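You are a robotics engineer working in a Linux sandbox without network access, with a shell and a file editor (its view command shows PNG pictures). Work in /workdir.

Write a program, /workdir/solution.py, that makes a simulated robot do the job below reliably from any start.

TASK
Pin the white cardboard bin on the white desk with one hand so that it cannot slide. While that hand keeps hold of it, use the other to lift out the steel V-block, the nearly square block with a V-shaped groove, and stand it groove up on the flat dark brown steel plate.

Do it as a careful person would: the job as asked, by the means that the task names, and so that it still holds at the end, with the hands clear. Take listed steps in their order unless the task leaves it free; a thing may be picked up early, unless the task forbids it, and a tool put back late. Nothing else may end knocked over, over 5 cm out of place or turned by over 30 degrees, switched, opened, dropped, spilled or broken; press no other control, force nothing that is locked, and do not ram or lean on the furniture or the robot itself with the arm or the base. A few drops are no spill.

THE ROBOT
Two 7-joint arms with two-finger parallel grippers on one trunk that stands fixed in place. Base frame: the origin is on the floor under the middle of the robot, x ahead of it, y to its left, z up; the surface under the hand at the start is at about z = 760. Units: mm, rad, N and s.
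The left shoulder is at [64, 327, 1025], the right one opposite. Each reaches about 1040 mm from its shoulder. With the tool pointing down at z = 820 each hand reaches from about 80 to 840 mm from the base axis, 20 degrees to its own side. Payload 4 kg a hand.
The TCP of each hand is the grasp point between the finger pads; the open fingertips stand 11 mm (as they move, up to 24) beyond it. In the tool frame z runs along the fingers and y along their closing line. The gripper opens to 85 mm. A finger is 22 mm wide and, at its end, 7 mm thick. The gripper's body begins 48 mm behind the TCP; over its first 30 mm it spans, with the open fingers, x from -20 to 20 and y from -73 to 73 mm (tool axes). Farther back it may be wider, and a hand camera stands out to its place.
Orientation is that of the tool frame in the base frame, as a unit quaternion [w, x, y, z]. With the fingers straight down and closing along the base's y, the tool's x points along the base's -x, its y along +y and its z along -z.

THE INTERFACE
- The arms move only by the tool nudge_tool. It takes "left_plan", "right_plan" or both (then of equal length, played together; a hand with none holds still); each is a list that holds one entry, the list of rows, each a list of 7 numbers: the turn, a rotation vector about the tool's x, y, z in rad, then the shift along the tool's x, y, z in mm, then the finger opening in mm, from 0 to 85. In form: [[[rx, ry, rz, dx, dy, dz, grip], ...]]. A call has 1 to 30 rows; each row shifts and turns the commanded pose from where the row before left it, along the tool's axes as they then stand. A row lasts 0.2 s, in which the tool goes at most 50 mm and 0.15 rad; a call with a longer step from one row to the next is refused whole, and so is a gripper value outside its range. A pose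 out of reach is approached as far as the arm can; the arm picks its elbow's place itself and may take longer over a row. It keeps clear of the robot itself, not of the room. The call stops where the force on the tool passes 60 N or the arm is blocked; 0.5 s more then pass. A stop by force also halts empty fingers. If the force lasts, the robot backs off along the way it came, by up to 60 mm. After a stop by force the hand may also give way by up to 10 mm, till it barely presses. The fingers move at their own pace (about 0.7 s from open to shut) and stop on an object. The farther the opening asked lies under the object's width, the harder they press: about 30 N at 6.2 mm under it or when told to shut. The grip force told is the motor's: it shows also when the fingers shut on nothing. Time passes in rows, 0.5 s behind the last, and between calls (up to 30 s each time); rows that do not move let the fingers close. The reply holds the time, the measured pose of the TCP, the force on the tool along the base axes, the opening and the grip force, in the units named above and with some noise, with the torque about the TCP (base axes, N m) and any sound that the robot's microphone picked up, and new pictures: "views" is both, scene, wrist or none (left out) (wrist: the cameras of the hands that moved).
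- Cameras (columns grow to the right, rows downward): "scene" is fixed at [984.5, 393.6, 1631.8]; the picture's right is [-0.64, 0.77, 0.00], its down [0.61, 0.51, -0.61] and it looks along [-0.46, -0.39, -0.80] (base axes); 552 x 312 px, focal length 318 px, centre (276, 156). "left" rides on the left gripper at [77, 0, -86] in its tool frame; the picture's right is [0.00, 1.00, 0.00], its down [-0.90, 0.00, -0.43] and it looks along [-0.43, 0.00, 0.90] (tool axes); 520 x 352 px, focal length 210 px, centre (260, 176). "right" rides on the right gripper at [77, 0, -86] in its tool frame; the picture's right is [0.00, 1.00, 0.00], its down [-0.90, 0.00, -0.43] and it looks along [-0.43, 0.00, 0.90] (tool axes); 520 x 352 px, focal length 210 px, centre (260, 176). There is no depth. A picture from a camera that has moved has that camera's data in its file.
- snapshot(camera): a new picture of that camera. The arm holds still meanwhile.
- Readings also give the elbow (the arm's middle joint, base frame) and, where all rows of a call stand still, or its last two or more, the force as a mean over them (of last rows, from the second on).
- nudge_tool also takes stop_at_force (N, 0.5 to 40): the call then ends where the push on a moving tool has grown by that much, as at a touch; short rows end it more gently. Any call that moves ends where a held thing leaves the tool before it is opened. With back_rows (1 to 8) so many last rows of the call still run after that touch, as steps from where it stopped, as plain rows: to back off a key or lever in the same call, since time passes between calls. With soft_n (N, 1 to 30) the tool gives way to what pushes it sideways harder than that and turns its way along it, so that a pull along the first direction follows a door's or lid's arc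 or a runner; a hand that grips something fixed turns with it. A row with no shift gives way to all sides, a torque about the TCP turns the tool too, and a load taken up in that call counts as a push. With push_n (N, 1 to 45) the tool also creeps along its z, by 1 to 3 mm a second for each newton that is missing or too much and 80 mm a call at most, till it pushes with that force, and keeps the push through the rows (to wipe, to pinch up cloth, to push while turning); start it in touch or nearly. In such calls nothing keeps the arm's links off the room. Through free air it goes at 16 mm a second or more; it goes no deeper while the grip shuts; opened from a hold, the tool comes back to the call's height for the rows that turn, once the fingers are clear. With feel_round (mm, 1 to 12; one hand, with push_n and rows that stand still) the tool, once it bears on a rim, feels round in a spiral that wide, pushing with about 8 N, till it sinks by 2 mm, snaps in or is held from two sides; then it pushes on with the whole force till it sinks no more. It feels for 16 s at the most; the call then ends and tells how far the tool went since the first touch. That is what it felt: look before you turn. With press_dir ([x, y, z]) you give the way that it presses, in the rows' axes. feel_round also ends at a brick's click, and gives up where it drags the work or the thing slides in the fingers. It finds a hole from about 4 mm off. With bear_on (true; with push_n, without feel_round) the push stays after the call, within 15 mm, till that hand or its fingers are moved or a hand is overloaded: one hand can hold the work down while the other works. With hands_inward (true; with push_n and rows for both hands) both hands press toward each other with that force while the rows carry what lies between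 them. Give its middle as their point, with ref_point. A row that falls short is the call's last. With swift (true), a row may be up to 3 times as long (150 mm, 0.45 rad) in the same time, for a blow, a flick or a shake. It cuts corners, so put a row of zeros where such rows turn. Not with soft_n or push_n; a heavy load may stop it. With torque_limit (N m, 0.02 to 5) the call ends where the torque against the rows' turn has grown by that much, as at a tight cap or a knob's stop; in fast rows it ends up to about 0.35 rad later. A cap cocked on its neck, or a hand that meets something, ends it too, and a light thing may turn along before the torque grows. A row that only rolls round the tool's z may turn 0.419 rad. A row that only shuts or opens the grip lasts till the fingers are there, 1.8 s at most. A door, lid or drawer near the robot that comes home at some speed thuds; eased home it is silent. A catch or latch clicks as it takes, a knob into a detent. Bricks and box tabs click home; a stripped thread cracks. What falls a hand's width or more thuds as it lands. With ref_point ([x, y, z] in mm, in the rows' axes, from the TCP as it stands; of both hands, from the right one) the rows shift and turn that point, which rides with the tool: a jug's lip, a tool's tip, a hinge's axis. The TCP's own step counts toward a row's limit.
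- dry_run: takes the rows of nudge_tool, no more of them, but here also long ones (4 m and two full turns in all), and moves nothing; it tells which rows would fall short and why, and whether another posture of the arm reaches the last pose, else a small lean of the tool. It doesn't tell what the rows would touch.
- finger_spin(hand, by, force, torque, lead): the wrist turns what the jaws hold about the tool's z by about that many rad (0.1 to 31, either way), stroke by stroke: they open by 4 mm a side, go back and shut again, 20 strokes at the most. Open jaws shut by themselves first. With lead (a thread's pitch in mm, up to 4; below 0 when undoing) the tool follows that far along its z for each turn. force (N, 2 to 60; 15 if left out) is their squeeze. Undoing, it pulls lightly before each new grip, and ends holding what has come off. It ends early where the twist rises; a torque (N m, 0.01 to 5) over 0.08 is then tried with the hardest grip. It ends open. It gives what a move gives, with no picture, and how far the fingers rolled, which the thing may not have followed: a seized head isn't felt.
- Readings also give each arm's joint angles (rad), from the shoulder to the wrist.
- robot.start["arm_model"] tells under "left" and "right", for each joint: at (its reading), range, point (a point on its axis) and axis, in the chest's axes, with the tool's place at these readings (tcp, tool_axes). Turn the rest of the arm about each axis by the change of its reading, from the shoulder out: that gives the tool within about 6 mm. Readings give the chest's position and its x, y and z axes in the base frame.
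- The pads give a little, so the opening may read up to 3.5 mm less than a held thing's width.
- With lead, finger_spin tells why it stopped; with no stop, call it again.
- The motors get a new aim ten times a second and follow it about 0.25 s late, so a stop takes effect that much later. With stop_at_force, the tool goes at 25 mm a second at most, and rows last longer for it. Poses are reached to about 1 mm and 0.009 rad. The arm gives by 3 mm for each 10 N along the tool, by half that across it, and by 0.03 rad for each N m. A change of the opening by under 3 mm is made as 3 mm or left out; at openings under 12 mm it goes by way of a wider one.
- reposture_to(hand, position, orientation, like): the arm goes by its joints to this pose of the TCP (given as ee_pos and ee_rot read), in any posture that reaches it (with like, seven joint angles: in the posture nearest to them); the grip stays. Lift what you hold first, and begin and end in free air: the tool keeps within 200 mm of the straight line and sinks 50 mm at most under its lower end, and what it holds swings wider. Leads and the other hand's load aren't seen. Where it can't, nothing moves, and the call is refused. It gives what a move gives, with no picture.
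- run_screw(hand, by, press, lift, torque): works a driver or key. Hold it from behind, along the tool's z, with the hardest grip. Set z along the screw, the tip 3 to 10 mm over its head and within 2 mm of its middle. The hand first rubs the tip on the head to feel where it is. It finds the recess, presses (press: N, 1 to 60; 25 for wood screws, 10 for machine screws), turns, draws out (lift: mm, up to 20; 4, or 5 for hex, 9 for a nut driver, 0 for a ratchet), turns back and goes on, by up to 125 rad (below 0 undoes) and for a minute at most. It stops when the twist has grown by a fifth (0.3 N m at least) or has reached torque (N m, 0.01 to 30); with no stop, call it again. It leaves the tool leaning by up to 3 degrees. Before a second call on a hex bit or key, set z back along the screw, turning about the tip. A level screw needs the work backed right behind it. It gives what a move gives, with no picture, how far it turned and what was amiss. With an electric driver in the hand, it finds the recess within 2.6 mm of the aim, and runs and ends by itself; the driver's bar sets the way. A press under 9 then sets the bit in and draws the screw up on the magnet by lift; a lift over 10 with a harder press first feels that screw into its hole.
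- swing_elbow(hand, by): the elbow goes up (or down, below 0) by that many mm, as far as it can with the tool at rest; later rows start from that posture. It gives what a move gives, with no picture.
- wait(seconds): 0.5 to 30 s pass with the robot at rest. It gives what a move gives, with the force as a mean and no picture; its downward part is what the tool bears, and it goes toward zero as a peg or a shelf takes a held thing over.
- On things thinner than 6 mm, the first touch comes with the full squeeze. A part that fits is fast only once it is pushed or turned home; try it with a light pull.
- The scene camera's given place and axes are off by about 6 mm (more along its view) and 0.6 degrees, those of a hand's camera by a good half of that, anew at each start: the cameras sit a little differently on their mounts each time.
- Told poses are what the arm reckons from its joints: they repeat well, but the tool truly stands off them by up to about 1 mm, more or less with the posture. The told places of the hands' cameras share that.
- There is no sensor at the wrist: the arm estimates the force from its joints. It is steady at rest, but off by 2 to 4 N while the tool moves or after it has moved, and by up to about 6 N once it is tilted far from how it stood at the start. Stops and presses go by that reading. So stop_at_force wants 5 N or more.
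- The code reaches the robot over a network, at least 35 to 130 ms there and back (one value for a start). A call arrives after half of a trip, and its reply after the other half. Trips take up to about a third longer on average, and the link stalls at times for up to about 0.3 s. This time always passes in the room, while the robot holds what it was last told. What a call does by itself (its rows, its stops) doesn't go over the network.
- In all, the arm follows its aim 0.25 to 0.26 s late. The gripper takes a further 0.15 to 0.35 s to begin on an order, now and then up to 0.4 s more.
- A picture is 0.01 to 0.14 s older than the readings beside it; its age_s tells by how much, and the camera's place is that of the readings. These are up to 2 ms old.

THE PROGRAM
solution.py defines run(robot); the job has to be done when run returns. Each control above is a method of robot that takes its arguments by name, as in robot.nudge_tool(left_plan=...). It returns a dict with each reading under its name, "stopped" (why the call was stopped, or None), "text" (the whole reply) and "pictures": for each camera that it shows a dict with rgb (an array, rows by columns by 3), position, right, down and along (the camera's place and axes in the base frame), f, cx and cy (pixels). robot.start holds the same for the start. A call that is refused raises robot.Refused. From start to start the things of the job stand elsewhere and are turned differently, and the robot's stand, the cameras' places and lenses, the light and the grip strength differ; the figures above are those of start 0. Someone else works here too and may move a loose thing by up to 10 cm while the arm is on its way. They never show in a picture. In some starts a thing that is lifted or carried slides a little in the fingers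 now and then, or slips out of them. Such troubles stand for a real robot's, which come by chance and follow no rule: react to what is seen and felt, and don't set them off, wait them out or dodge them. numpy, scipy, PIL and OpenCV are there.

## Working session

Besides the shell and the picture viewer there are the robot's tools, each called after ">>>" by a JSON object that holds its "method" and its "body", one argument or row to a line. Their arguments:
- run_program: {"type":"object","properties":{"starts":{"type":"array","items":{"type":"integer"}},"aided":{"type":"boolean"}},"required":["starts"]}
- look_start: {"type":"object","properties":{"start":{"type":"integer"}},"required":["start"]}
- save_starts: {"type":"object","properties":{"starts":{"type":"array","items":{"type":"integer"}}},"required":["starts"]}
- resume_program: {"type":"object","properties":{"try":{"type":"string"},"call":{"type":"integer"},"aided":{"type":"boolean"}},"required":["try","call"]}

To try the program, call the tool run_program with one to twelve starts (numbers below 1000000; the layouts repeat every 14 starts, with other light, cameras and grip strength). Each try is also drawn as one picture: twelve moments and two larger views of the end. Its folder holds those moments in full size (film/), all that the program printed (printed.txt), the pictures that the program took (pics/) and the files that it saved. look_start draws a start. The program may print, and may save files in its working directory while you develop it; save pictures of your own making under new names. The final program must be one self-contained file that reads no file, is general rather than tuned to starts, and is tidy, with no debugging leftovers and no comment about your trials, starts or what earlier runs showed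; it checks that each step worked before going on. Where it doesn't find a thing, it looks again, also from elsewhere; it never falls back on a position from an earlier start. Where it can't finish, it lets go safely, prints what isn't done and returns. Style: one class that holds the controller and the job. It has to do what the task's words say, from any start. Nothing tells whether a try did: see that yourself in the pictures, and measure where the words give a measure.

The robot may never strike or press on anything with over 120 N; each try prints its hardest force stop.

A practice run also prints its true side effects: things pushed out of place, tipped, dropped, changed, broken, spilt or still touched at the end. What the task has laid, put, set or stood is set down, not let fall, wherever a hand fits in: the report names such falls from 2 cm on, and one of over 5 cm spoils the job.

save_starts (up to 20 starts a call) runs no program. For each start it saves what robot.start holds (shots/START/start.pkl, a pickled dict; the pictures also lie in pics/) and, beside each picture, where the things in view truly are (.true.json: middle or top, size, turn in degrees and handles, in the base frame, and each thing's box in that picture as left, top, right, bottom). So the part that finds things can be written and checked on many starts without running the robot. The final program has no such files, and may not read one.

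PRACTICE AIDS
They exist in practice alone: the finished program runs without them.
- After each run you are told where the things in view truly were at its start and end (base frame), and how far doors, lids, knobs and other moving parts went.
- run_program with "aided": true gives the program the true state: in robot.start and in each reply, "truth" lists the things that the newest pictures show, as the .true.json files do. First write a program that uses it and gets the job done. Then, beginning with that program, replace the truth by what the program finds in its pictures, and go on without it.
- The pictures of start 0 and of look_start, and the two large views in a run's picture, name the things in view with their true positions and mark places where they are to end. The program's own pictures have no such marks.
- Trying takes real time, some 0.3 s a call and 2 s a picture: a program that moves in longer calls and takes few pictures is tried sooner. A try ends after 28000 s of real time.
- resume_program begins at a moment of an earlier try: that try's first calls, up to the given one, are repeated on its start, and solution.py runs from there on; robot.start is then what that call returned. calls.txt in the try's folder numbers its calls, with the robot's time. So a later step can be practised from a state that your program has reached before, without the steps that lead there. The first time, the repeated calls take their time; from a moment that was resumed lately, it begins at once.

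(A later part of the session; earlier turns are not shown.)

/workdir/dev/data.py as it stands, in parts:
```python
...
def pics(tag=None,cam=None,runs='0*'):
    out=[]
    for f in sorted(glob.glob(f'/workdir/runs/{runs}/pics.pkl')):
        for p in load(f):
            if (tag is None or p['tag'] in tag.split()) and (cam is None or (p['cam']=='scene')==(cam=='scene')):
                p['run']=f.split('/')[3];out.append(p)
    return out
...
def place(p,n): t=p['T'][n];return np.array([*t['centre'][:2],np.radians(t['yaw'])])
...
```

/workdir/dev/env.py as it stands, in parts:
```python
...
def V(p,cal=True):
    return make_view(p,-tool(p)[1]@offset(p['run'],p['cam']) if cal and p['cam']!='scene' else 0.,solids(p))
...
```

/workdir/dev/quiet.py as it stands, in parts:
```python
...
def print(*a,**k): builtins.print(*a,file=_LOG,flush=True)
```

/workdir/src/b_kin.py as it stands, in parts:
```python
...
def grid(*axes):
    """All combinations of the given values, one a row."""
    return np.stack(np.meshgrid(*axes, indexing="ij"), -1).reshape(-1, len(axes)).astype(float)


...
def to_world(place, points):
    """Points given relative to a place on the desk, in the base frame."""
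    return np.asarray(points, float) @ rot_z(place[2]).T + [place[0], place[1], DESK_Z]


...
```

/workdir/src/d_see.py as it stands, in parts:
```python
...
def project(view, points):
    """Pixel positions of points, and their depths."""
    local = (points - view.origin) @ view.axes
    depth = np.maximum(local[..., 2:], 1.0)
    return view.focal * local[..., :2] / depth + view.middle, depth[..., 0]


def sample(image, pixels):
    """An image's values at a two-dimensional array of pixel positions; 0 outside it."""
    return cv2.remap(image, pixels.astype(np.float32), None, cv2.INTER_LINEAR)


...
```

```bash
cd /workdir && cat > /tmp/c7.py <<'E'
exec(open('/workdir/dev/env.py').read())
def tones(rgb):
    rgb=cv2.GaussianBlur(rgb.astype(np.float32),(0,0),1);low=rgb.min(2)*(rgb.max(2)<250)
    w=np.median(rgb[low>=np.percentile(low,90)],0);L=np.log((rgb+3)/(w+3));return np.dstack([L.mean(2),L[...,0]-L[...,2]])
for tag,cam in(('start','hand'),('home','hand'),('home','scene'),('bin','hand'),('block','hand'),('plate','hand'),('carried','hand'),('pinhover','hand')):
    R={k:[] for k in('plate','floor','shade','jaw','strap')}
    for p in pics(tag,cam,'00[67]*')+pics(tag,cam,'011*'):
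        T=tones(p['rgb']);v=V(p,0);q=pics('plan',None,p['run'])[0];b=place(q,'lot bin');pl=place(q,'steel plate')
        for k,X in dict(plate=to_world(pl,grid(range(-80,81,20),range(-50,51,20),[6])),floor=to_world(b,grid(range(-20,21,10),range(-20,100,10),[3])),shade=to_world(b,grid([-108,108],[-20,-10,0,10,150,160],[3])),jaw=to_world(b,grid([-76.5,-68,-85],[67],[37])),strap=to_world(b,[[56,118,17],[76,50,17]])).items():
            u=project(v,X)[0][None];ok=sample(v.edges,u)[0,:,2]>.9
            if ok.sum()>1:
                t=sample(T,u)[0][ok];R[k].append(t[t[:,1].argmin()] if k=='shade' else np.median(t,0))
    print(tag,cam,*['%s b %.2f..%.2f w %.2f..%.2f |'%(k,*np.array([np.min(r,0),np.max(r,0)]).T.ravel()) for k,r in R.items() if r])
E
python /tmp/c7.py
```

```text
start hand plate b -1.68..-0.31 w -0.03..0.18 | floor b -1.03..-0.05 w 0.25..0.66 | shade b -0.92..-0.04 w -0.07..0.59 | jaw b -1.91..0.09 w -0.15..0.47 | strap b -2.36..-0.61 w -0.16..0.53 |
home hand plate b -2.24..-0.09 w -0.02..1.15 | floor b -0.83..-0.08 w -0.02..0.58 | shade b -3.57..0.10 w -0.06..0.64 | jaw b -1.66..0.18 w -0.13..0.46 | strap b -1.69..-0.38 w -0.18..0.05 |
home scene plate b -1.51..-0.58 w 0.03..0.19 | floor b -0.85..-0.34 w 0.32..0.60 | shade b -2.49..-0.08 w -0.04..0.65 | jaw b -1.15..-0.02 w -0.11..0.37 | strap b -2.00..-0.78 w -0.14..0.56 |
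bin hand plate b -1.05..-0.19 w -0.01..0.13 | floor b -0.87..-0.22 w 0.27..0.61 | shade b -3.71..-0.37 w 0.29..0.65 | jaw b -1.05..0.17 w -0.13..-0.01 | strap b -1.83..-0.88 w -0.20..0.18 |
block hand plate b -2.56..-0.37 w -0.01..1.42 | floor b -0.72..-0.14 w 0.28..0.61 | shade b -3.62..-0.33 w 0.37..0.66 | jaw b -1.56..-0.00 w -0.19..0.07 | strap b -1.89..-0.99 w -0.23..0.28 |
plate hand plate b -1.40..-0.62 w -0.00..0.18 | floor b -0.89..-0.12 w -0.01..0.67 | shade b -0.96..-0.07 w -0.03..0.64 | jaw b -1.55..-0.05 w -0.14..0.51 | strap b -1.79..-0.15 w -0.03..0.01 |
carried hand plate b -1.81..-0.57 w -0.07..0.38 | floor b -0.89..-0.89 w 0.66..0.66 | shade b -0.75..-0.15 w -0.02..0.09 | jaw b -0.45..-0.45 w 0.08..0.08 |
pinhover hand plate b -2.37..-0.66 w -0.00..1.19 | floor b -0.90..-0.14 w 0.26..0.64 | shade b -1.79..-0.02 w -0.04..0.69 | jaw b -1.59..0.12 w -0.16..0.13 | strap b -2.42..-0.59 w -0.18..0.09 |
```

```bash
cd /workdir && ls -la . src dev runs | head -150 && wc -l src/*.py dev/*.py
```

```text
.:
total 72
drwxr-xr-x 10 agent agent  4096 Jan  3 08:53 .
drwxr-xr-x 22 root  root   4096 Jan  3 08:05 ..
drwxr-xr-x  2 agent agent  4096 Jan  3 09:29 dev
drwxr-xr-x  2 agent agent  4096 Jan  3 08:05 pics
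drwxr-xr-x 59 agent agent  4096 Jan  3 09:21 runs
drwxr-xr-x 22 agent agent  4096 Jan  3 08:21 shots
-rw-r--r--  1 agent agent 31770 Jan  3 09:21 solution.py
drwxr-xr-x  2 agent agent  4096 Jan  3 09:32 src
drwxr-xr-x  2 agent agent  4096 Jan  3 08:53 src_v1
drwxr-xr-x  3 agent agent  4096 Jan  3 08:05 start0
drwxr-xr-x  2 agent agent  4096 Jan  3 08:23 v

dev:
total 84
drwxr-xr-x  2 agent agent 4096 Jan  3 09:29 .
drwxr-xr-x 10 agent agent 4096 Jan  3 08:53 ..
-rwxr-xr-x  1 agent agent  185 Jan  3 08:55 build.sh
-rw-r--r--  1 agent agent 1767 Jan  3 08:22 common.py
-rw-r--r--  1 agent agent 1390 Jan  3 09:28 data.py
-rw-r--r--  1 agent agent 1771 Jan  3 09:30 env.py
-rw-r--r--  1 agent agent 7510 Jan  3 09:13 exec1.py
-rw-r--r--  1 agent agent 5364 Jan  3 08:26 feas.py
-rw-r--r--  1 agent agent  438 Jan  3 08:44 j.py
-rw-r--r--  1 agent agent 1266 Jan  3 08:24 kin.py
-rw-r--r--  1 agent agent  792 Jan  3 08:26 layouts.py
-rw-r--r--  1 agent agent  551 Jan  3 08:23 mont.py
-rw-r--r--  1 agent agent 1533 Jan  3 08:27 nul.py
-rw-r--r--  1 agent agent  100 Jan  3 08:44 quiet.py
-rw-r--r--  1 agent agent 1196 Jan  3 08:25 rect.py
-rw-r--r--  1 agent agent 2163 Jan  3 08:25 rect2.py
-rw-r--r--  1 agent agent 1674 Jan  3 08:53 tplan.py
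-rw-r--r--  1 agent agent  331 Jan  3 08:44 tq.py
-rw-r--r--  1 agent agent  696 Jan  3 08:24 zero.py

runs:
total 236
drwxr-xr-x 59 agent agent 4096 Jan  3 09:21 .
drwxr-xr-x 10 agent agent 4096 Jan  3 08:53 ..
drwxr-xr-x  4 agent agent 4096 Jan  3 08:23 002_start12
drwxr-xr-x  4 agent agent 4096 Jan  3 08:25 003_start12
drwxr-xr-x  4 agent agent 4096 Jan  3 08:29 004_start3
drwxr-xr-x  4 agent agent 4096 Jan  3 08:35 005_start1
drwxr-xr-x  4 agent agent 4096 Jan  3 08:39 005_start3
drwxr-xr-x  4 agent agent 4096 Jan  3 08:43 006_start0
drwxr-xr-x  4 agent agent 4096 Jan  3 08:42 006_start10
drwxr-xr-x  4 agent agent 4096 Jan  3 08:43 006_start11
drwxr-xr-x  4 agent agent 4096 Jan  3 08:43 006_start12
drwxr-xr-x  4 agent agent 4096 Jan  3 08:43 006_start13
drwxr-xr-x  4 agent agent 4096 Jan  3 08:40 006_start2
drwxr-xr-x  4 agent agent 4096 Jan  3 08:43 006_start4
drwxr-xr-x  4 agent agent 4096 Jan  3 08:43 006_start5
drwxr-xr-x  4 agent agent 4096 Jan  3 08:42 006_start6
drwxr-xr-x  4 agent agent 4096 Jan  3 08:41 006_start7
drwxr-xr-x  4 agent agent 4096 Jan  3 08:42 006_start8
drwxr-xr-x  4 agent agent 4096 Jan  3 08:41 006_start9
drwxr-xr-x  4 agent agent 4096 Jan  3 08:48 007_start14
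drwxr-xr-x  4 agent agent 4096 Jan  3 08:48 007_start15
drwxr-xr-x  4 agent agent 4096 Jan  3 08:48 007_start18
drwxr-xr-x  4 agent agent 4096 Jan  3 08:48 007_start24
drwxr-xr-x  4 agent agent 4096 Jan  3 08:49 007_start25
drwxr-xr-x  4 agent agent 4096 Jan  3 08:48 007_start26
drwxr-xr-x  4 agent agent 4096 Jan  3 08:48 007_start28
drwxr-xr-x  4 agent agent 4096 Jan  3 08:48 007_start29
drwxr-xr-x  4 agent agent 4096 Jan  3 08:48 007_start32
drwxr-xr-x  4 agent agent 4096 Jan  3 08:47 007_start38
drwxr-xr-x  4 agent agent 4096 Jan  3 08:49 007_start39
drwxr-xr-x  4 agent agent 4096 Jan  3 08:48 007_start40
drwxr-xr-x  4 agent agent 4096 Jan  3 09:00 008_start1
drwxr-xr-x  4 agent agent 4096 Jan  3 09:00 008_start15
drwxr-xr-x  4 agent agent 4096 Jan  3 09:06 009_start1
drwxr-xr-x  4 agent agent 4096 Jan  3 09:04 009_start15
drwxr-xr-x  4 agent agent 4096 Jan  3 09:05 009_start26
drwxr-xr-x  4 agent agent 4096 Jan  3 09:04 009_start29
drwxr-xr-x  4 agent agent 4096 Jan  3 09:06 009_start40
drwxr-xr-x  4 agent agent 4096 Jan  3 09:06 009_start43
drwxr-xr-x  4 agent agent 4096 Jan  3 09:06 009_start57
drwxr-xr-x  4 agent agent 4096 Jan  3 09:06 009_start71
drwxr-xr-x  4 agent agent 4096 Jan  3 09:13 010_start15
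drwxr-xr-x  4 agent agent 4096 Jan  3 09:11 010_start26
drwxr-xr-x  4 agent agent 4096 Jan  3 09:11 010_start29
drwxr-xr-x  4 agent agent 4096 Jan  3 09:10 010_start32
drwxr-xr-x  4 agent agent 4096 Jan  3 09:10 010_start40
drwxr-xr-x  4 agent agent 4096 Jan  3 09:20 011_start1
drwxr-xr-x  4 agent agent 4096 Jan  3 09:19 011_start13
drwxr-xr-x  4 agent agent 4096 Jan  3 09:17 011_start15
drwxr-xr-x  4 agent agent 4096 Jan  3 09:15 011_start2
drwxr-xr-x  4 agent agent 4096 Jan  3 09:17 011_start26
drwxr-xr-x  4 agent agent 4096 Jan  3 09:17 011_start29
drwxr-xr-x  4 agent agent 4096 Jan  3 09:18 011_start32
drwxr-xr-x  4 agent agent 4096 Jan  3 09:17 011_start40
drwxr-xr-x  4 agent agent 4096 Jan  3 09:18 011_start6
drwxr-xr-x  4 agent agent 4096 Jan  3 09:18 011_start7
drwxr-xr-x  4 agent agent 4096 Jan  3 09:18 011_start8
drwxr-xr-x  4 agent agent 4096 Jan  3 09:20 011_start9
drwxr-xr-x  4 agent agent 4096 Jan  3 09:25 012_start43

src:
total 44
drwxr-xr-x  2 agent agent  4096 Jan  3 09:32 .
drwxr-xr-x 10 agent agent  4096 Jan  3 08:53 ..
-rw-r--r--  1 agent agent  2567 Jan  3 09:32 a_head.py
-rw-r--r--  1 agent agent  9407 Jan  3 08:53 b_kin.py
-rw-r--r--  1 agent agent 11395 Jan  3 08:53 c_plan.py
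-rw-r--r--  1 agent agent  7848 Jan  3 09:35 d_see.py
   64 src/a_head.py
  212 src/b_kin.py
  221 src/c_plan.py
  148 src/d_see.py
   34 dev/common.py
   24 dev/data.py
   31 dev/env.py
  106 dev/exec1.py
   93 dev/feas.py
    9 dev/j.py
   22 dev/kin.py
   15 dev/layouts.py
    9 dev/mont.py
   24 dev/nul.py
    3 dev/quiet.py
   21 dev/rect.py
   34 dev/rect2.py
   20 dev/tplan.py
    4 dev/tq.py
   13 dev/zero.py
 1107 total
```

```bash
cd /workdir && cat src/a_head.py src/b_kin.py
```

```text
"""Pin the cardboard bin with one hand and stand the V-block on the steel plate with the other.

Lengths are in mm, angles in rad. A hand pose is [x, y, z, heading, tilt]: the fingers
always close along a level line, the hand camera sits on the side that the heading points
to, and a positive tilt swings the fingers from straight down towards the heading.
A place on the desk is [x, y, yaw].
"""
from collections import namedtuple

import cv2
import numpy as np
from scipy import ndimage
from scipy.spatial import ConvexHull, cKDTree
from scipy.spatial.transform import Rotation

# The things of the job.
DESK_Z = 760.0
FLOOR_Z = DESK_Z + 3.0
BIN_HALF = np.array([121.5, 182.5])
BIN_WALLS = np.array([4.0, 6.4])
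BIN_HEIGHT, BIN_FRONT_HEIGHT, BIN_SLOPE_Y = 90.0, 45.0, -87.0
PLATE_HALF = np.array([100.0, 70.0])
PLATE_Z = DESK_Z + 6.0
BLOCK_HALF = np.array([25.0, 22.0, 18.0])
BLOCK_RADIUS = np.hypot(*BLOCK_HALF[:2])
BLOCK_MASS = 0.52
GROOVE_HALF, GROOVE_DEPTH = 17.0, 17.0

# The robot.
SIDE = {"left": 1.0, "right": -1.0}
OTHER = {"left": "right", "right": "left"}
SHOULDER = np.array([60.0, 330.0, 1024.8])
LINKS = np.array([[0, 0, 0], [0, 5.4, 0], [0, 6.4, 210.4], [0, -6.4, 210.4],
                  [0, -6.4, 208.4], [0, -0.2, 105.9], [0, -0.2, 167.5]])
UPPER_ARM, FOREARM, WRIST_TO_TCP, FLANGE_TO_TCP = 420.8, 314.3, 309.5, 142.0
JOINT_ENDS = np.array([3.05, 2.2, 3.05, 2.53, 3.05, 2.04, 3.05])
LIMB_MASSES = np.array([5.02, 3.04, 1.03])
SHOULDER_TORQUE = 34.2
FULL_OPENING = 85.0
HAND_BALLS = np.array([(0, 0, 0, 26), (0, 35, -30, 30), (0, -35, -30, 30), (0, 42, -72, 30),
                       (0, -42, -72, 30), (0, 0, -110, 45), (-42, 0, -103, 28), (84, 0, -100, 24),
                       (62, 24, -155, 30), (62, -24, -155, 30), (0, 0, -160, 42), (0, 0, -210, 42),
                       (0, 0, -260, 46), (0, 0, -309.5, 56)])
BALL_RADII = np.r_[HAND_BALLS[:, 3], [56, 46, 44, 46], [52, 50, 50, 52, 58, 68]].astype(np.float32)

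# How the job is done.
UP = np.array([0.0, 0.0, 1.0])
QUARTER = np.pi / 2
TILTS = np.radians(np.arange(-50, 66, 5))
HEADINGS = np.radians(np.arange(-180, 180, 15))
SWIVELS = (0.2, 1.35)
FINGER_PLAY = 15.0
PIN_OPENING = 28.0
PIN_FORCE = 8.0
HOVER_Z = DESK_Z + BIN_HEIGHT + 50.0

View = namedtuple("View", "origin axes focal middle edges tones")
Fit = namedtuple("Fit", "place evidence share")
Block = namedtuple("Block", "centre axes")
Scene = namedtuple("Scene", "bin plate parts")
Transfer = namedtuple("Transfer", "grasp release width kind")
Plan = namedtuple("Plan", "cost picker pick_swivel pin pin_swivel transfer")


# ---------------------------------------------------------------- geometry and kinematics

def rot_z(angle):
    c, s, o = np.cos(angle), np.sin(angle), np.zeros_like(angle, dtype=float)
    return np.stack([c, -s, o, s, c, o, o, o, o + 1], -1).reshape(np.shape(angle) + (3, 3))


def rot_y(angle):
    c, s, o = np.cos(angle), np.sin(angle), np.zeros_like(angle, dtype=float)
    return np.stack([c, o, s, o, o + 1, o, -s, o, c], -1).reshape(np.shape(angle) + (3, 3))


def wrap(angle, period=2 * np.pi):
    return (angle + period / 2) % period - period / 2


def norm(vectors):
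    return np.linalg.norm(vectors, axis=-1)


def grid(*axes):
    """All combinations of the given values, one a row."""
    return np.stack(np.meshgrid(*axes, indexing="ij"), -1).reshape(-1, len(axes)).astype(float)


def shortfall(value, ample, least):
    """A cost that is 0 from an ample value on, 1 at the least allowed one and steep beyond."""
    lack = np.maximum((value - ample) / (least - ample), 0.0)
    return np.where(lack > 1, 100 * lack, lack ** 2)


def to_world(place, points):
    """Points given relative to a place on the desk, in the base frame."""
    return np.asarray(points, float) @ rot_z(place[2]).T + [place[0], place[1], DESK_Z]


def to_local(place, points):
    return (np.asarray(points, float) - [place[0], place[1], DESK_Z]) @ rot_z(place[2])


def box_distance(offset, half):
    """Signed distance to a box of the given half sizes."""
    excess = np.abs(offset) - half
    return norm(np.maximum(excess, 0)) + np.minimum(excess.max(-1), 0)


def rectangle(half, height):
    return np.array([[sx * half[0], sy * half[1], height]
                     for sx, sy in ((-1, -1), (1, -1), (1, 1), (-1, 1))])


def tool_axes(pose):
    return rot_z(pose[..., 3]) @ rot_y(-pose[..., 4]) * [1, -1, -1]


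def at_height(pose, z):
    pose = np.array(pose, float)
    pose[..., 2] = z
    return pose


def joint_signs(hand):
    side = SIDE[hand]
    return np.array([-side, 1, side, 1, side, 1, side])


def arm_chain(hand, joints):
    """The joints' places and axes, the TCP and the tool's axes."""
    mirror, signs = np.array([1, SIDE[hand], 1]), joint_signs(hand)
    point, frame = SHOULDER * mirror, np.broadcast_to(np.eye(3), joints.shape[:-1] + (3, 3))
    points, axes = [], []
    for i, link in enumerate(LINKS * mirror):
        point = point + frame @ link
        points.append(point)
        axes.append(frame[..., 1 if i % 2 else 2] * signs[i])
        frame = frame @ (rot_y if i % 2 else rot_z)(joints[..., i] * signs[i])
    tcp = point + FLANGE_TO_TCP * frame[..., 2]
    return np.stack(points, -2), np.stack(axes, -2), tcp, frame * [-1, -1, 1]


def shoulder_to_wrist(hand, poses):
    return poses[..., :3] - WRIST_TO_TCP * tool_axes(poses)[..., 2] - SHOULDER * [1, SIDE[hand], 1]


def arm_posture(hand, poses, swivel):
    """Joint angles for hand poses, with the elbow swung outwards from the top by swivel."""
    span = shoulder_to_wrist(hand, poses)
    length = norm(span)[..., None]
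    ahead = span / length
    up = [0, 0, 1] - ahead * ahead[..., 2:]
    up /= norm(up)[..., None]
    along = np.clip((UPPER_ARM ** 2 - FOREARM ** 2 + length ** 2) / (2 * length), 0, UPPER_ARM - 0.1)
    aside = np.cos(swivel) * up + np.sin(swivel) * SIDE[hand] * np.cross(up, ahead)
    upper = along * ahead + np.sqrt(UPPER_ARM ** 2 - along ** 2) * aside
    axes, frame, angles = tool_axes(poses), np.eye(3), []
    for link in (upper, span - upper, axes[..., 2]):
        x, y, z = np.moveaxis(np.einsum("...i,...ij->...j", link, frame), -1, 0)
        angles += [np.arctan2(y, x), np.arctan2(np.hypot(x, y), z)]
        frame = frame @ rot_z(angles[-2]) @ rot_y(angles[-1])
    x, y, _ = np.moveaxis(np.einsum("...i,...ij->...j", -axes[..., 0], frame), -1, 0)
    return np.stack(angles + [np.arctan2(y, x)], -1) * joint_signs(hand)


def follow(hand, joints, paths):
    """Joint angles along paths (path, step, pose), changing as little as possible each step."""
    joints, wanted, result = np.tile(joints, (len(paths), 1)), tool_axes(paths), []
    for step in range(paths.shape[1]):
        points, axes, tcp, frame = arm_chain(hand, joints)
        effect = np.concatenate([np.cross(axes, tcp[:, None] - points) / 1000, axes], -1)
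        turn = np.cross(frame, wanted[:, step], axis=1).sum(2) / 2
        error = np.concatenate([(paths[:, step, :3] - tcp) / 1000, turn], -1)
        gram = effect.transpose(0, 2, 1) @ effect + 1e-4 * np.eye(6)
        joints = joints + (effect @ np.linalg.solve(gram, error[..., None]))[..., 0]
        result.append(joints)
    return np.stack(result, 1)


def strain(hand, poses, joints, load=0.0):
    """The cost of nearing full stretch, a joint's end, a straight wrist or the shoulder's strength."""
    points, axes, tcp, _ = arm_chain(hand, joints)
    limbs = np.diff(np.stack([points[..., 1, :], points[..., 3, :], points[..., 5, :], tcp], -1))
    torque = (np.cross(limbs @ (LIMB_MASSES + load), [0, 0, 9.81e-3]) * axes[..., 1, :]).sum(-1)
    return (shortfall(norm(shoulder_to_wrist(hand, poses)), 700, 731)
            + shortfall((JOINT_ENDS - np.abs(joints)).min(-1), 0.3, 0.04)
            + shortfall(np.abs(joints[..., 5]), 0.5, 0.2)
            + shortfall(np.abs(torque), SHOULDER_TORQUE - 2, SHOULDER_TORQUE))


def hand_balls(poses):
    return poses[..., None, :3] + HAND_BALLS[:, :3] @ np.swapaxes(tool_axes(poses), -1, -2)


def arm_balls(hand, joints):
    """Centres of the balls that cover hand, forearm and upper arm."""
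    points, _, tcp, frame = arm_chain(hand, joints)
    shoulder, elbow, wrist = (points[..., i:i + 1, :] for i in (1, 3, 5))
    return np.concatenate([tcp[..., None, :] + HAND_BALLS[:, :3] @ np.swapaxes(frame, -1, -2),
                           elbow + np.linspace(0.2, 0.8, 4)[:, None] * (wrist - elbow),
                           shoulder + np.linspace(0.3, 1, 6)[:, None] * (elbow - shoulder)], -2)


def arm_gaps(first, second):
    """Clearances between each arm of one list and each of another, both given as balls."""
    if len(first) > len(second):
        return arm_gaps(second, first).T
    others = (second.transpose(1, 0, 2).reshape(-1, 3) - SHOULDER).astype(np.float32)
    squares, gaps = (others ** 2).sum(1), np.empty((len(first), len(second)), np.float32)
    for i, balls in enumerate((first - SHOULDER).astype(np.float32)):
        apart = np.sqrt(np.abs((balls ** 2).sum(1)[:, None] + squares - 2 * balls @ others.T))
        nearest = (apart - BALL_RADII[:, None]).min(0).reshape(len(BALL_RADII), len(second))
        gaps[i] = (nearest - BALL_RADII[:, None]).min(0)
    return gaps


def gripper_boxes(opening):
    """Middles and half sizes of boxes that cover the hand's +y half, in the tool frame."""
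    y = opening / 2
    swing = np.arccos((y - 5.7) / 57.5)
    out = 57.5 * np.sin(swing) - 44
    knuckle = np.array([30.6 + 31.7 * np.cos(swing - 0.99), -83.5 + 31.7 * np.sin(swing - 0.99)])
    link = np.array([y + 25.7, out - 40]) - knuckle
    width = 7 + abs(link[0]) / 7
    spans = [(-11, 11, y, y + 8, out - 27, out + 11), (-19, 19, y + 1, y + 14, out - 42, out - 26),
             (-14, 14, y + 8, y + 32, out - 47, out - 30), (-20, 20, -26, max(y, 26), -70, -46),
             (-20, 20, -44, 44, -100, -68), (-38, 38, -22, 22, -310, -100),
             (-24, 24, -38, 38, -310, -100), (-58, -30, -19, 19, -124, -83),
             (65, 103, -16, 16, -118, -83), (30, 89, -47, 47, -168, -143)]
    spans += [(-8, 8, my - width, my + width, mz - 13, mz + 13)
              for my, mz in knuckle + np.outer([0.15, 0.5, 0.85], link)]
    spans = np.array(spans).reshape(-1, 3, 2)
    return spans.mean(2), np.diff(spans)[..., 0] / 2


def hand_gaps(poses, opening, points):
    """Clearance, up to 25 mm, between the hand at each pose and a cloud of points."""
    middles, halves = gripper_boxes(opening)
    gaps = []
    for pose, axes in zip(poses, tool_axes(poses)):
        local = (points - pose[:3]) @ axes
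        local[:, 1] = np.abs(local[:, 1])
        local = local[(np.abs(local - [22, 0, -140]) < [106, 100, 190]).all(1)]
        lowest = pose[2] + (middles @ axes[2] - halves @ np.abs(axes[2]))[1:].min()
        gaps.append(box_distance(local[:, None] - middles, halves).min(initial=min(25, lowest - DESK_Z)))
    return np.array(gaps)


def side_height(y):
    """Height of the bin's long walls, which slope down to the low front wall."""
    return np.interp(y, [-BIN_HALF[1], BIN_SLOPE_Y], [BIN_FRONT_HEIGHT, BIN_HEIGHT])


def obstacle_points(scene):
    """Points on the bin's walls and on the other parts in it."""
    half_x, half_y = BIN_HALF - 1.5
    rim = np.vstack([grid([-half_x, half_x], np.linspace(-half_y, half_y, 73)),
                     grid(np.linspace(-half_x, half_x, 49), [-half_y, 4 - half_y, half_y])])
    walls = np.vstack([np.c_[rim, side_height(rim[:, 1]) * share] for share in (1, 0.75, 0.5, 0.25)])
    return np.vstack([to_world(scene.bin, walls), scene.parts])


def room_gap(scene, balls, radii):
    """Clearance of balls from the desk and from the bin, taken as a solid."""
    gap = balls[..., 2] - DESK_Z
    if scene is not None:
        gap = np.minimum(gap, box_distance(to_local(scene.bin, balls), [*BIN_HALF, BIN_HEIGHT]))
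    return (gap - radii).min(-1)


def inside(place, half, points, margin=0.0):
    return box_distance(to_local(place, points)[..., :2], half) < -margin
```

```bash
cd /workdir && cat src/c_plan.py
```

```text
# ---------------------------------------------------------------- planning

def grip_poses(spots, headings, shallow=False):
    """Hand poses (spot, heading, tilt) that hold a block resting on spots [x, y, z]."""
    poses = np.zeros((len(spots), len(headings), len(TILTS), 5))
    poses[..., :3] = np.asarray(spots)[:, None, None]
    poses[..., 3], poses[..., 4] = np.asarray(headings)[:, None], TILTS
    poses[..., 2] += (9 if shallow else 5) + 13 * np.cos(TILTS) + 11 * np.abs(np.sin(TILTS))
    poses[..., :3] -= 8 * tool_axes(poses)[..., 2]
    return poses


def hover_poses(scene, poses):
    """Poses straight above the given ones from which the hand can travel freely."""
    near_bin = room_gap(scene, hand_balls(at_height(poses, poses[..., 2] + 45)), HAND_BALLS[:, 3]) < 15
    return at_height(poses, np.maximum(poses[..., 2] + 45, np.where(near_bin, HOVER_Z, 0)))


def foot_of(block):
    return block.centre - [0, 0, np.abs(block.axes[2]) @ BLOCK_HALF]


def block_grips(block):
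    """(heading, width, quarter turns of tilt till the groove is up) for each way to grip."""
    grips = []
    groove = block.axes[:, 2]
    for line, half in zip(block.axes.T[:2], BLOCK_HALF):
        for heading in wrap(np.arctan2(line[1], line[0]) + np.array([QUARTER, -QUARTER])):
            lean = np.arctan2(groove[:2] @ [np.cos(heading), np.sin(heading)], groove[2])
            if abs(line[2]) < 0.5:
                grips.append((heading, 2 * half, int(np.round(lean / QUARTER))))
    return grips


def free_spots(scene, block):
    """The block's own spot and roomy ones that it can be slid to in a straight line."""
    foot = foot_of(block)
    chosen = [foot]
    if inside(scene.bin, BIN_HALF, foot):
        spots = to_world(scene.bin, grid(np.arange(-70, 71, 10), np.arange(-130, 131, 10), [FLOOR_Z - DESK_Z]))
        ways = np.linspace(foot, spots, 24, axis=1)
        room = cKDTree(obstacle_points(scene)[:, :2]).query(ways[..., :2])[0]
        room = room[:, -1] * (room.min(1) >= np.minimum(BLOCK_RADIUS + 3, room[:, 0] - 1))
        room[norm(spots - foot) < 25] = 0
        while len(chosen) < 6 and room.max() > BLOCK_RADIUS + 8:
            chosen.append(spots[room.argmax()])
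            room[norm(spots - chosen[-1]) < 35] = 0
    return np.array(chosen)


def pose_costs(scene, hand, swivel, poses, width, load, pins):
    """The cost of each working pose of the picking hand beside each pinning arm."""
    flat = poses.reshape(-1, 5)
    hovers = hover_poses(scene, flat)
    low, high = arm_posture(hand, flat, swivel), arm_posture(hand, hovers, swivel)
    own = 2 * np.maximum(strain(hand, flat, low, load), strain(hand, hovers, high, load)) + flat[:, 4] ** 2 / 2
    fit = own < 100
    own[fit] += 4 * shortfall(hand_gaps(flat[fit], width + FINGER_PLAY, obstacle_points(scene)), 14, 3)
    fit = own < 100
    costs = np.full((len(flat), len(pins)), np.inf, np.float32)
    gaps = np.minimum(arm_gaps(arm_balls(hand, low[fit]), pins), arm_gaps(arm_balls(hand, high[fit]), pins))
    costs[fit] = own[fit, None] + 4 * shortfall(gaps, 90, 15)
    return costs.reshape(poses.shape[:-1] + (len(pins),))


def turned(costs, quarters):
    """Costs by tilt (second to last axis), looked up at that tilt plus so many quarter turns."""
    index = np.arange(len(TILTS)) + int(np.round(wrap(quarters * QUARTER) / (TILTS[1] - TILTS[0])))
    known = (index >= 0) & (index < len(TILTS))
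    return np.where(known[:, None], costs[..., index % len(TILTS), :], np.inf)


def best_transfers(scene, block, hand, swivel, pins, regrip):
    """For each pinning arm, the cost of getting the block onto the plate and the first transfer.

    With regrip, the block is first slid or rolled over to where a grip that reaches the plate fits.
    """
    def costs_at(poses, width, load=BLOCK_MASS):
        return pose_costs(scene, hand, swivel, poses, width, load, pins)

    def onward(lean):
        """The cost that remains once a hand has left the block, by spot and the hand's heading."""
        sides = range(0, 4, 2 if lean else 1)
        return np.min([np.roll((spot_costs + turned(to_plate, -lean if side == 2 else lean)).min(2),
                               -side * len(HEADINGS) // 4, 1) for side in sides], 0)[:, :, None]

    def consider(kind, grasps, grasp_costs, ends, end_costs, width, quarters):
        totals = (grasp_costs + turned(end_costs, quarters)).reshape(-1, len(pins))
        for pin in np.flatnonzero(totals.min(0) < np.minimum(best, 100)):
            spot, way, tilt = np.unravel_index(totals[:, pin].argmin(), ends.shape[:3])
            end_tilt = np.abs(TILTS - TILTS[tilt] - wrap(quarters * QUARTER)).argmin()
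            best[pin] = totals[:, pin].min()
            transfers[pin] = Transfer(grasps[tilt], ends[spot, way, end_tilt], width, kind)

    best, transfers = np.full(len(pins), np.inf), [None] * len(pins)
    offsets = np.vstack([[0, 0], grid([-50, 50], [-22, 22])])
    on_plate = grip_poses(to_world(scene.plate, np.c_[offsets, np.full(5, PLATE_Z - DESK_Z)]), HEADINGS)
    plate_costs = costs_at(on_plate, 50) + (norm(offsets) / 50)[:, None, None, None]
    if regrip:
        to_plate, spots = plate_costs.min((0, 1)), free_spots(scene, block)
        on_spots, slid = grip_poses(spots, HEADINGS), grip_poses(spots, HEADINGS, True)
        spot_costs, slid_costs = costs_at(on_spots, 50), costs_at(slid, 50, 0.0)
    for heading, width, lean in block_grips(block):
        grasps = grip_poses([foot_of(block)], [heading])[0, 0]
        grasp_costs = costs_at(grasps, width)
        if not regrip:
            if lean or block.axes[2, 2] > 0.5:
                consider("place", grasps, grasp_costs, on_plate, plate_costs, width, lean)
            continue
        for quarters in (-1, 1) if lean else ():
            left = int(wrap(lean - quarters, 4))
            consider("roll", grasps, grasp_costs + 3, on_spots, spot_costs + onward(left), width, quarters)
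        for skew in (0.0, -0.2, 0.2):
            grasps = grip_poses([foot_of(block)], [heading + skew], True)[0, 0]
            turns = wrap(HEADINGS - heading - skew)
            passed = (turns * turns[:, None] >= 0) & (np.abs(turns) <= np.abs(turns[:, None]))
            passed[:, np.abs(turns).argmin()] = True
            way_costs = np.stack([slid_costs[:, way].max(1) for way in passed], 1)
            effort = norm(spots - spots[0])[:, None] / 200 + np.abs(turns) / 4 + 4 * abs(skew) + 2
            span = width + 28 * abs(skew)
            consider("slide", grasps, costs_at(grasps, span, 0.0), slid,
                     way_costs + effort[..., None, None] + onward(lean), span, 0)
    return best, transfers


def pin_poses(scene):
    """Hand poses that pinch the rim of one of the bin's walls."""
    half_x, half_y = BIN_HALF - 3
    tilts = np.radians(np.arange(-20, 61, 10))
    rim = np.vstack([grid([-half_x, half_x], np.linspace(-145, 145, 9), [-QUARTER, QUARTER], tilts),
                     grid(np.linspace(-84, 84, 7), [-half_y, half_y], [0, np.pi], tilts)])
    points = to_world(scene.bin, np.c_[rim[:, :2], side_height(rim[:, 1]) + 2])
    return np.c_[points, wrap(rim[:, 2] + scene.bin[2]), rim[:, 3]]


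def pin_options(scene, block, hand):
    """Pinning poses within the hand's reach, with their elbow swivels, costs and arms' balls."""
    poses = pin_poses(scene)
    swivels = np.repeat(SWIVELS, len(poses))
    poses = np.tile(poses, (len(SWIVELS), 1))
    hovers = at_height(poses, HOVER_Z)
    joints = arm_posture(hand, poses, swivels[:, None])
    costs = 2 * np.maximum(strain(hand, poses, joints),
                           strain(hand, hovers, arm_posture(hand, hovers, swivels[:, None])))
    costs += 0.5 * poses[:, 4] ** 2
    corners = block.centre + grid(*[[-1, 0, 1]] * 3) * BLOCK_HALF @ block.axes.T
    fit = costs < 100
    gaps = hand_gaps(poses[fit], PIN_OPENING, np.vstack([obstacle_points(scene), corners]))
    costs[fit] += 3 * shortfall(gaps, 13, 5)
    fit = costs < 100
    return poses[fit], swivels[fit], costs[fit], arm_balls(hand, joints[fit])


def rank_plans(scene, block):
    """Ways to share the job between the hands, the cheapest first."""
    plans = []
    options = {hand: pin_options(scene, block, OTHER[hand]) for hand in SIDE}
    for regrip in (False, True):
        for hand, (pins, swivels, pin_costs, balls) in options.items():
            for swivel in SWIVELS if len(pins) else ():
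                costs, transfers = best_transfers(scene, block, hand, swivel, balls, regrip)
                crossing = SIDE[hand] * (scene.plate[1] - pins[:, 1]) < 0
                costs = costs + pin_costs + 1.5 * crossing
                plans += [Plan(costs[i], hand, swivel, pins[i], swivels[i], transfers[i])
                          for i in np.argsort(costs)[:3] if costs[i] < 100]
        plans.sort(key=lambda plan: plan.cost)
        if plans and plans[0].cost < 4:
            break
    return plans


def path_length(poses):
    steps = np.diff(poses, axis=-2)
    return np.hypot(norm(steps[..., :3]), 250 * norm(steps[..., 3:]))


def trace(corners, steps):
    """Evenly spaced poses along each leg of paths (path, corner, pose)."""
    shares = np.arange(1, steps + 1)[:, None] / steps
    legs = corners[:, :-1, None] + shares * np.diff(corners, axis=1)[:, :, None]
    return legs.reshape(len(corners), -1, 5)


def find_path(scene, hand, joints, start, end, other_arm, loaded=False):
    """Corner poses of a clear path and the joint angles at its end, or None.

    Two corners between start and end are shifted at random and the best paths kept. A loaded
    hand also stays low and over the part of the desk that bin and plate span.
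    """
    def costs_of(corners):
        poses = trace(corners, 14)
        postures = follow(hand, joints, poses)
        balls = arm_balls(hand, postures)
        gaps = arm_gaps(balls.reshape(-1, len(BALL_RADII), 3), other_arm[None]).reshape(poses.shape[:2])
        risk = (strain(hand, poses, postures, BLOCK_MASS * loaded) + 3 * shortfall(gaps, 80, 8)
                + 2 * shortfall(room_gap(scene, balls, BALL_RADII), 24 if loaded else 45, 8))
        costs = risk.max(1) + risk.mean(1) + path_length(corners).sum(1) / 500
        if loaded:
            overhang = (poses[..., :2] @ hull[:, :2].T + hull[:, 2]).max((1, 2))
            costs += np.maximum(overhang + 30, 0) / 60 + (poses[..., 2] - DESK_Z).mean(1) / 80
        return costs, risk.max(1), postures[:, -1]

    if loaded:
        hull = ConvexHull(np.vstack([to_world(scene.bin, rectangle(BIN_HALF, 0)),
                                     to_world(scene.plate, rectangle(PLATE_HALF, 0))])[:, :2]).equations
    random = np.random.default_rng(0)
    turn = wrap(end[3] - start[3])
    for heading in start[3] + np.array([turn, turn - np.copysign(2 * np.pi, turn)]):
        kept = np.linspace(start, [*end[:3], heading, end[4]], 4)[None]
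        for spread in (1, 0.8, 0.5, 0.3, 0.2, 0.1, 0.05):
            corners = kept[np.arange(160) % len(kept)]
            shifts = random.normal(size=(160, 2, 5)) * random.random((160, 1, 1)) * [170, 170, 90, 0.6, 0.3]
            corners[len(kept):, 1:3] += spread * shifts[len(kept):]
            costs, risks, postures = costs_of(corners)
            order = np.argsort(costs)[:8]
            kept = corners[order]
        if risks[order[0]] < 100:
            return kept[0], postures[order[0]]
    return None
```

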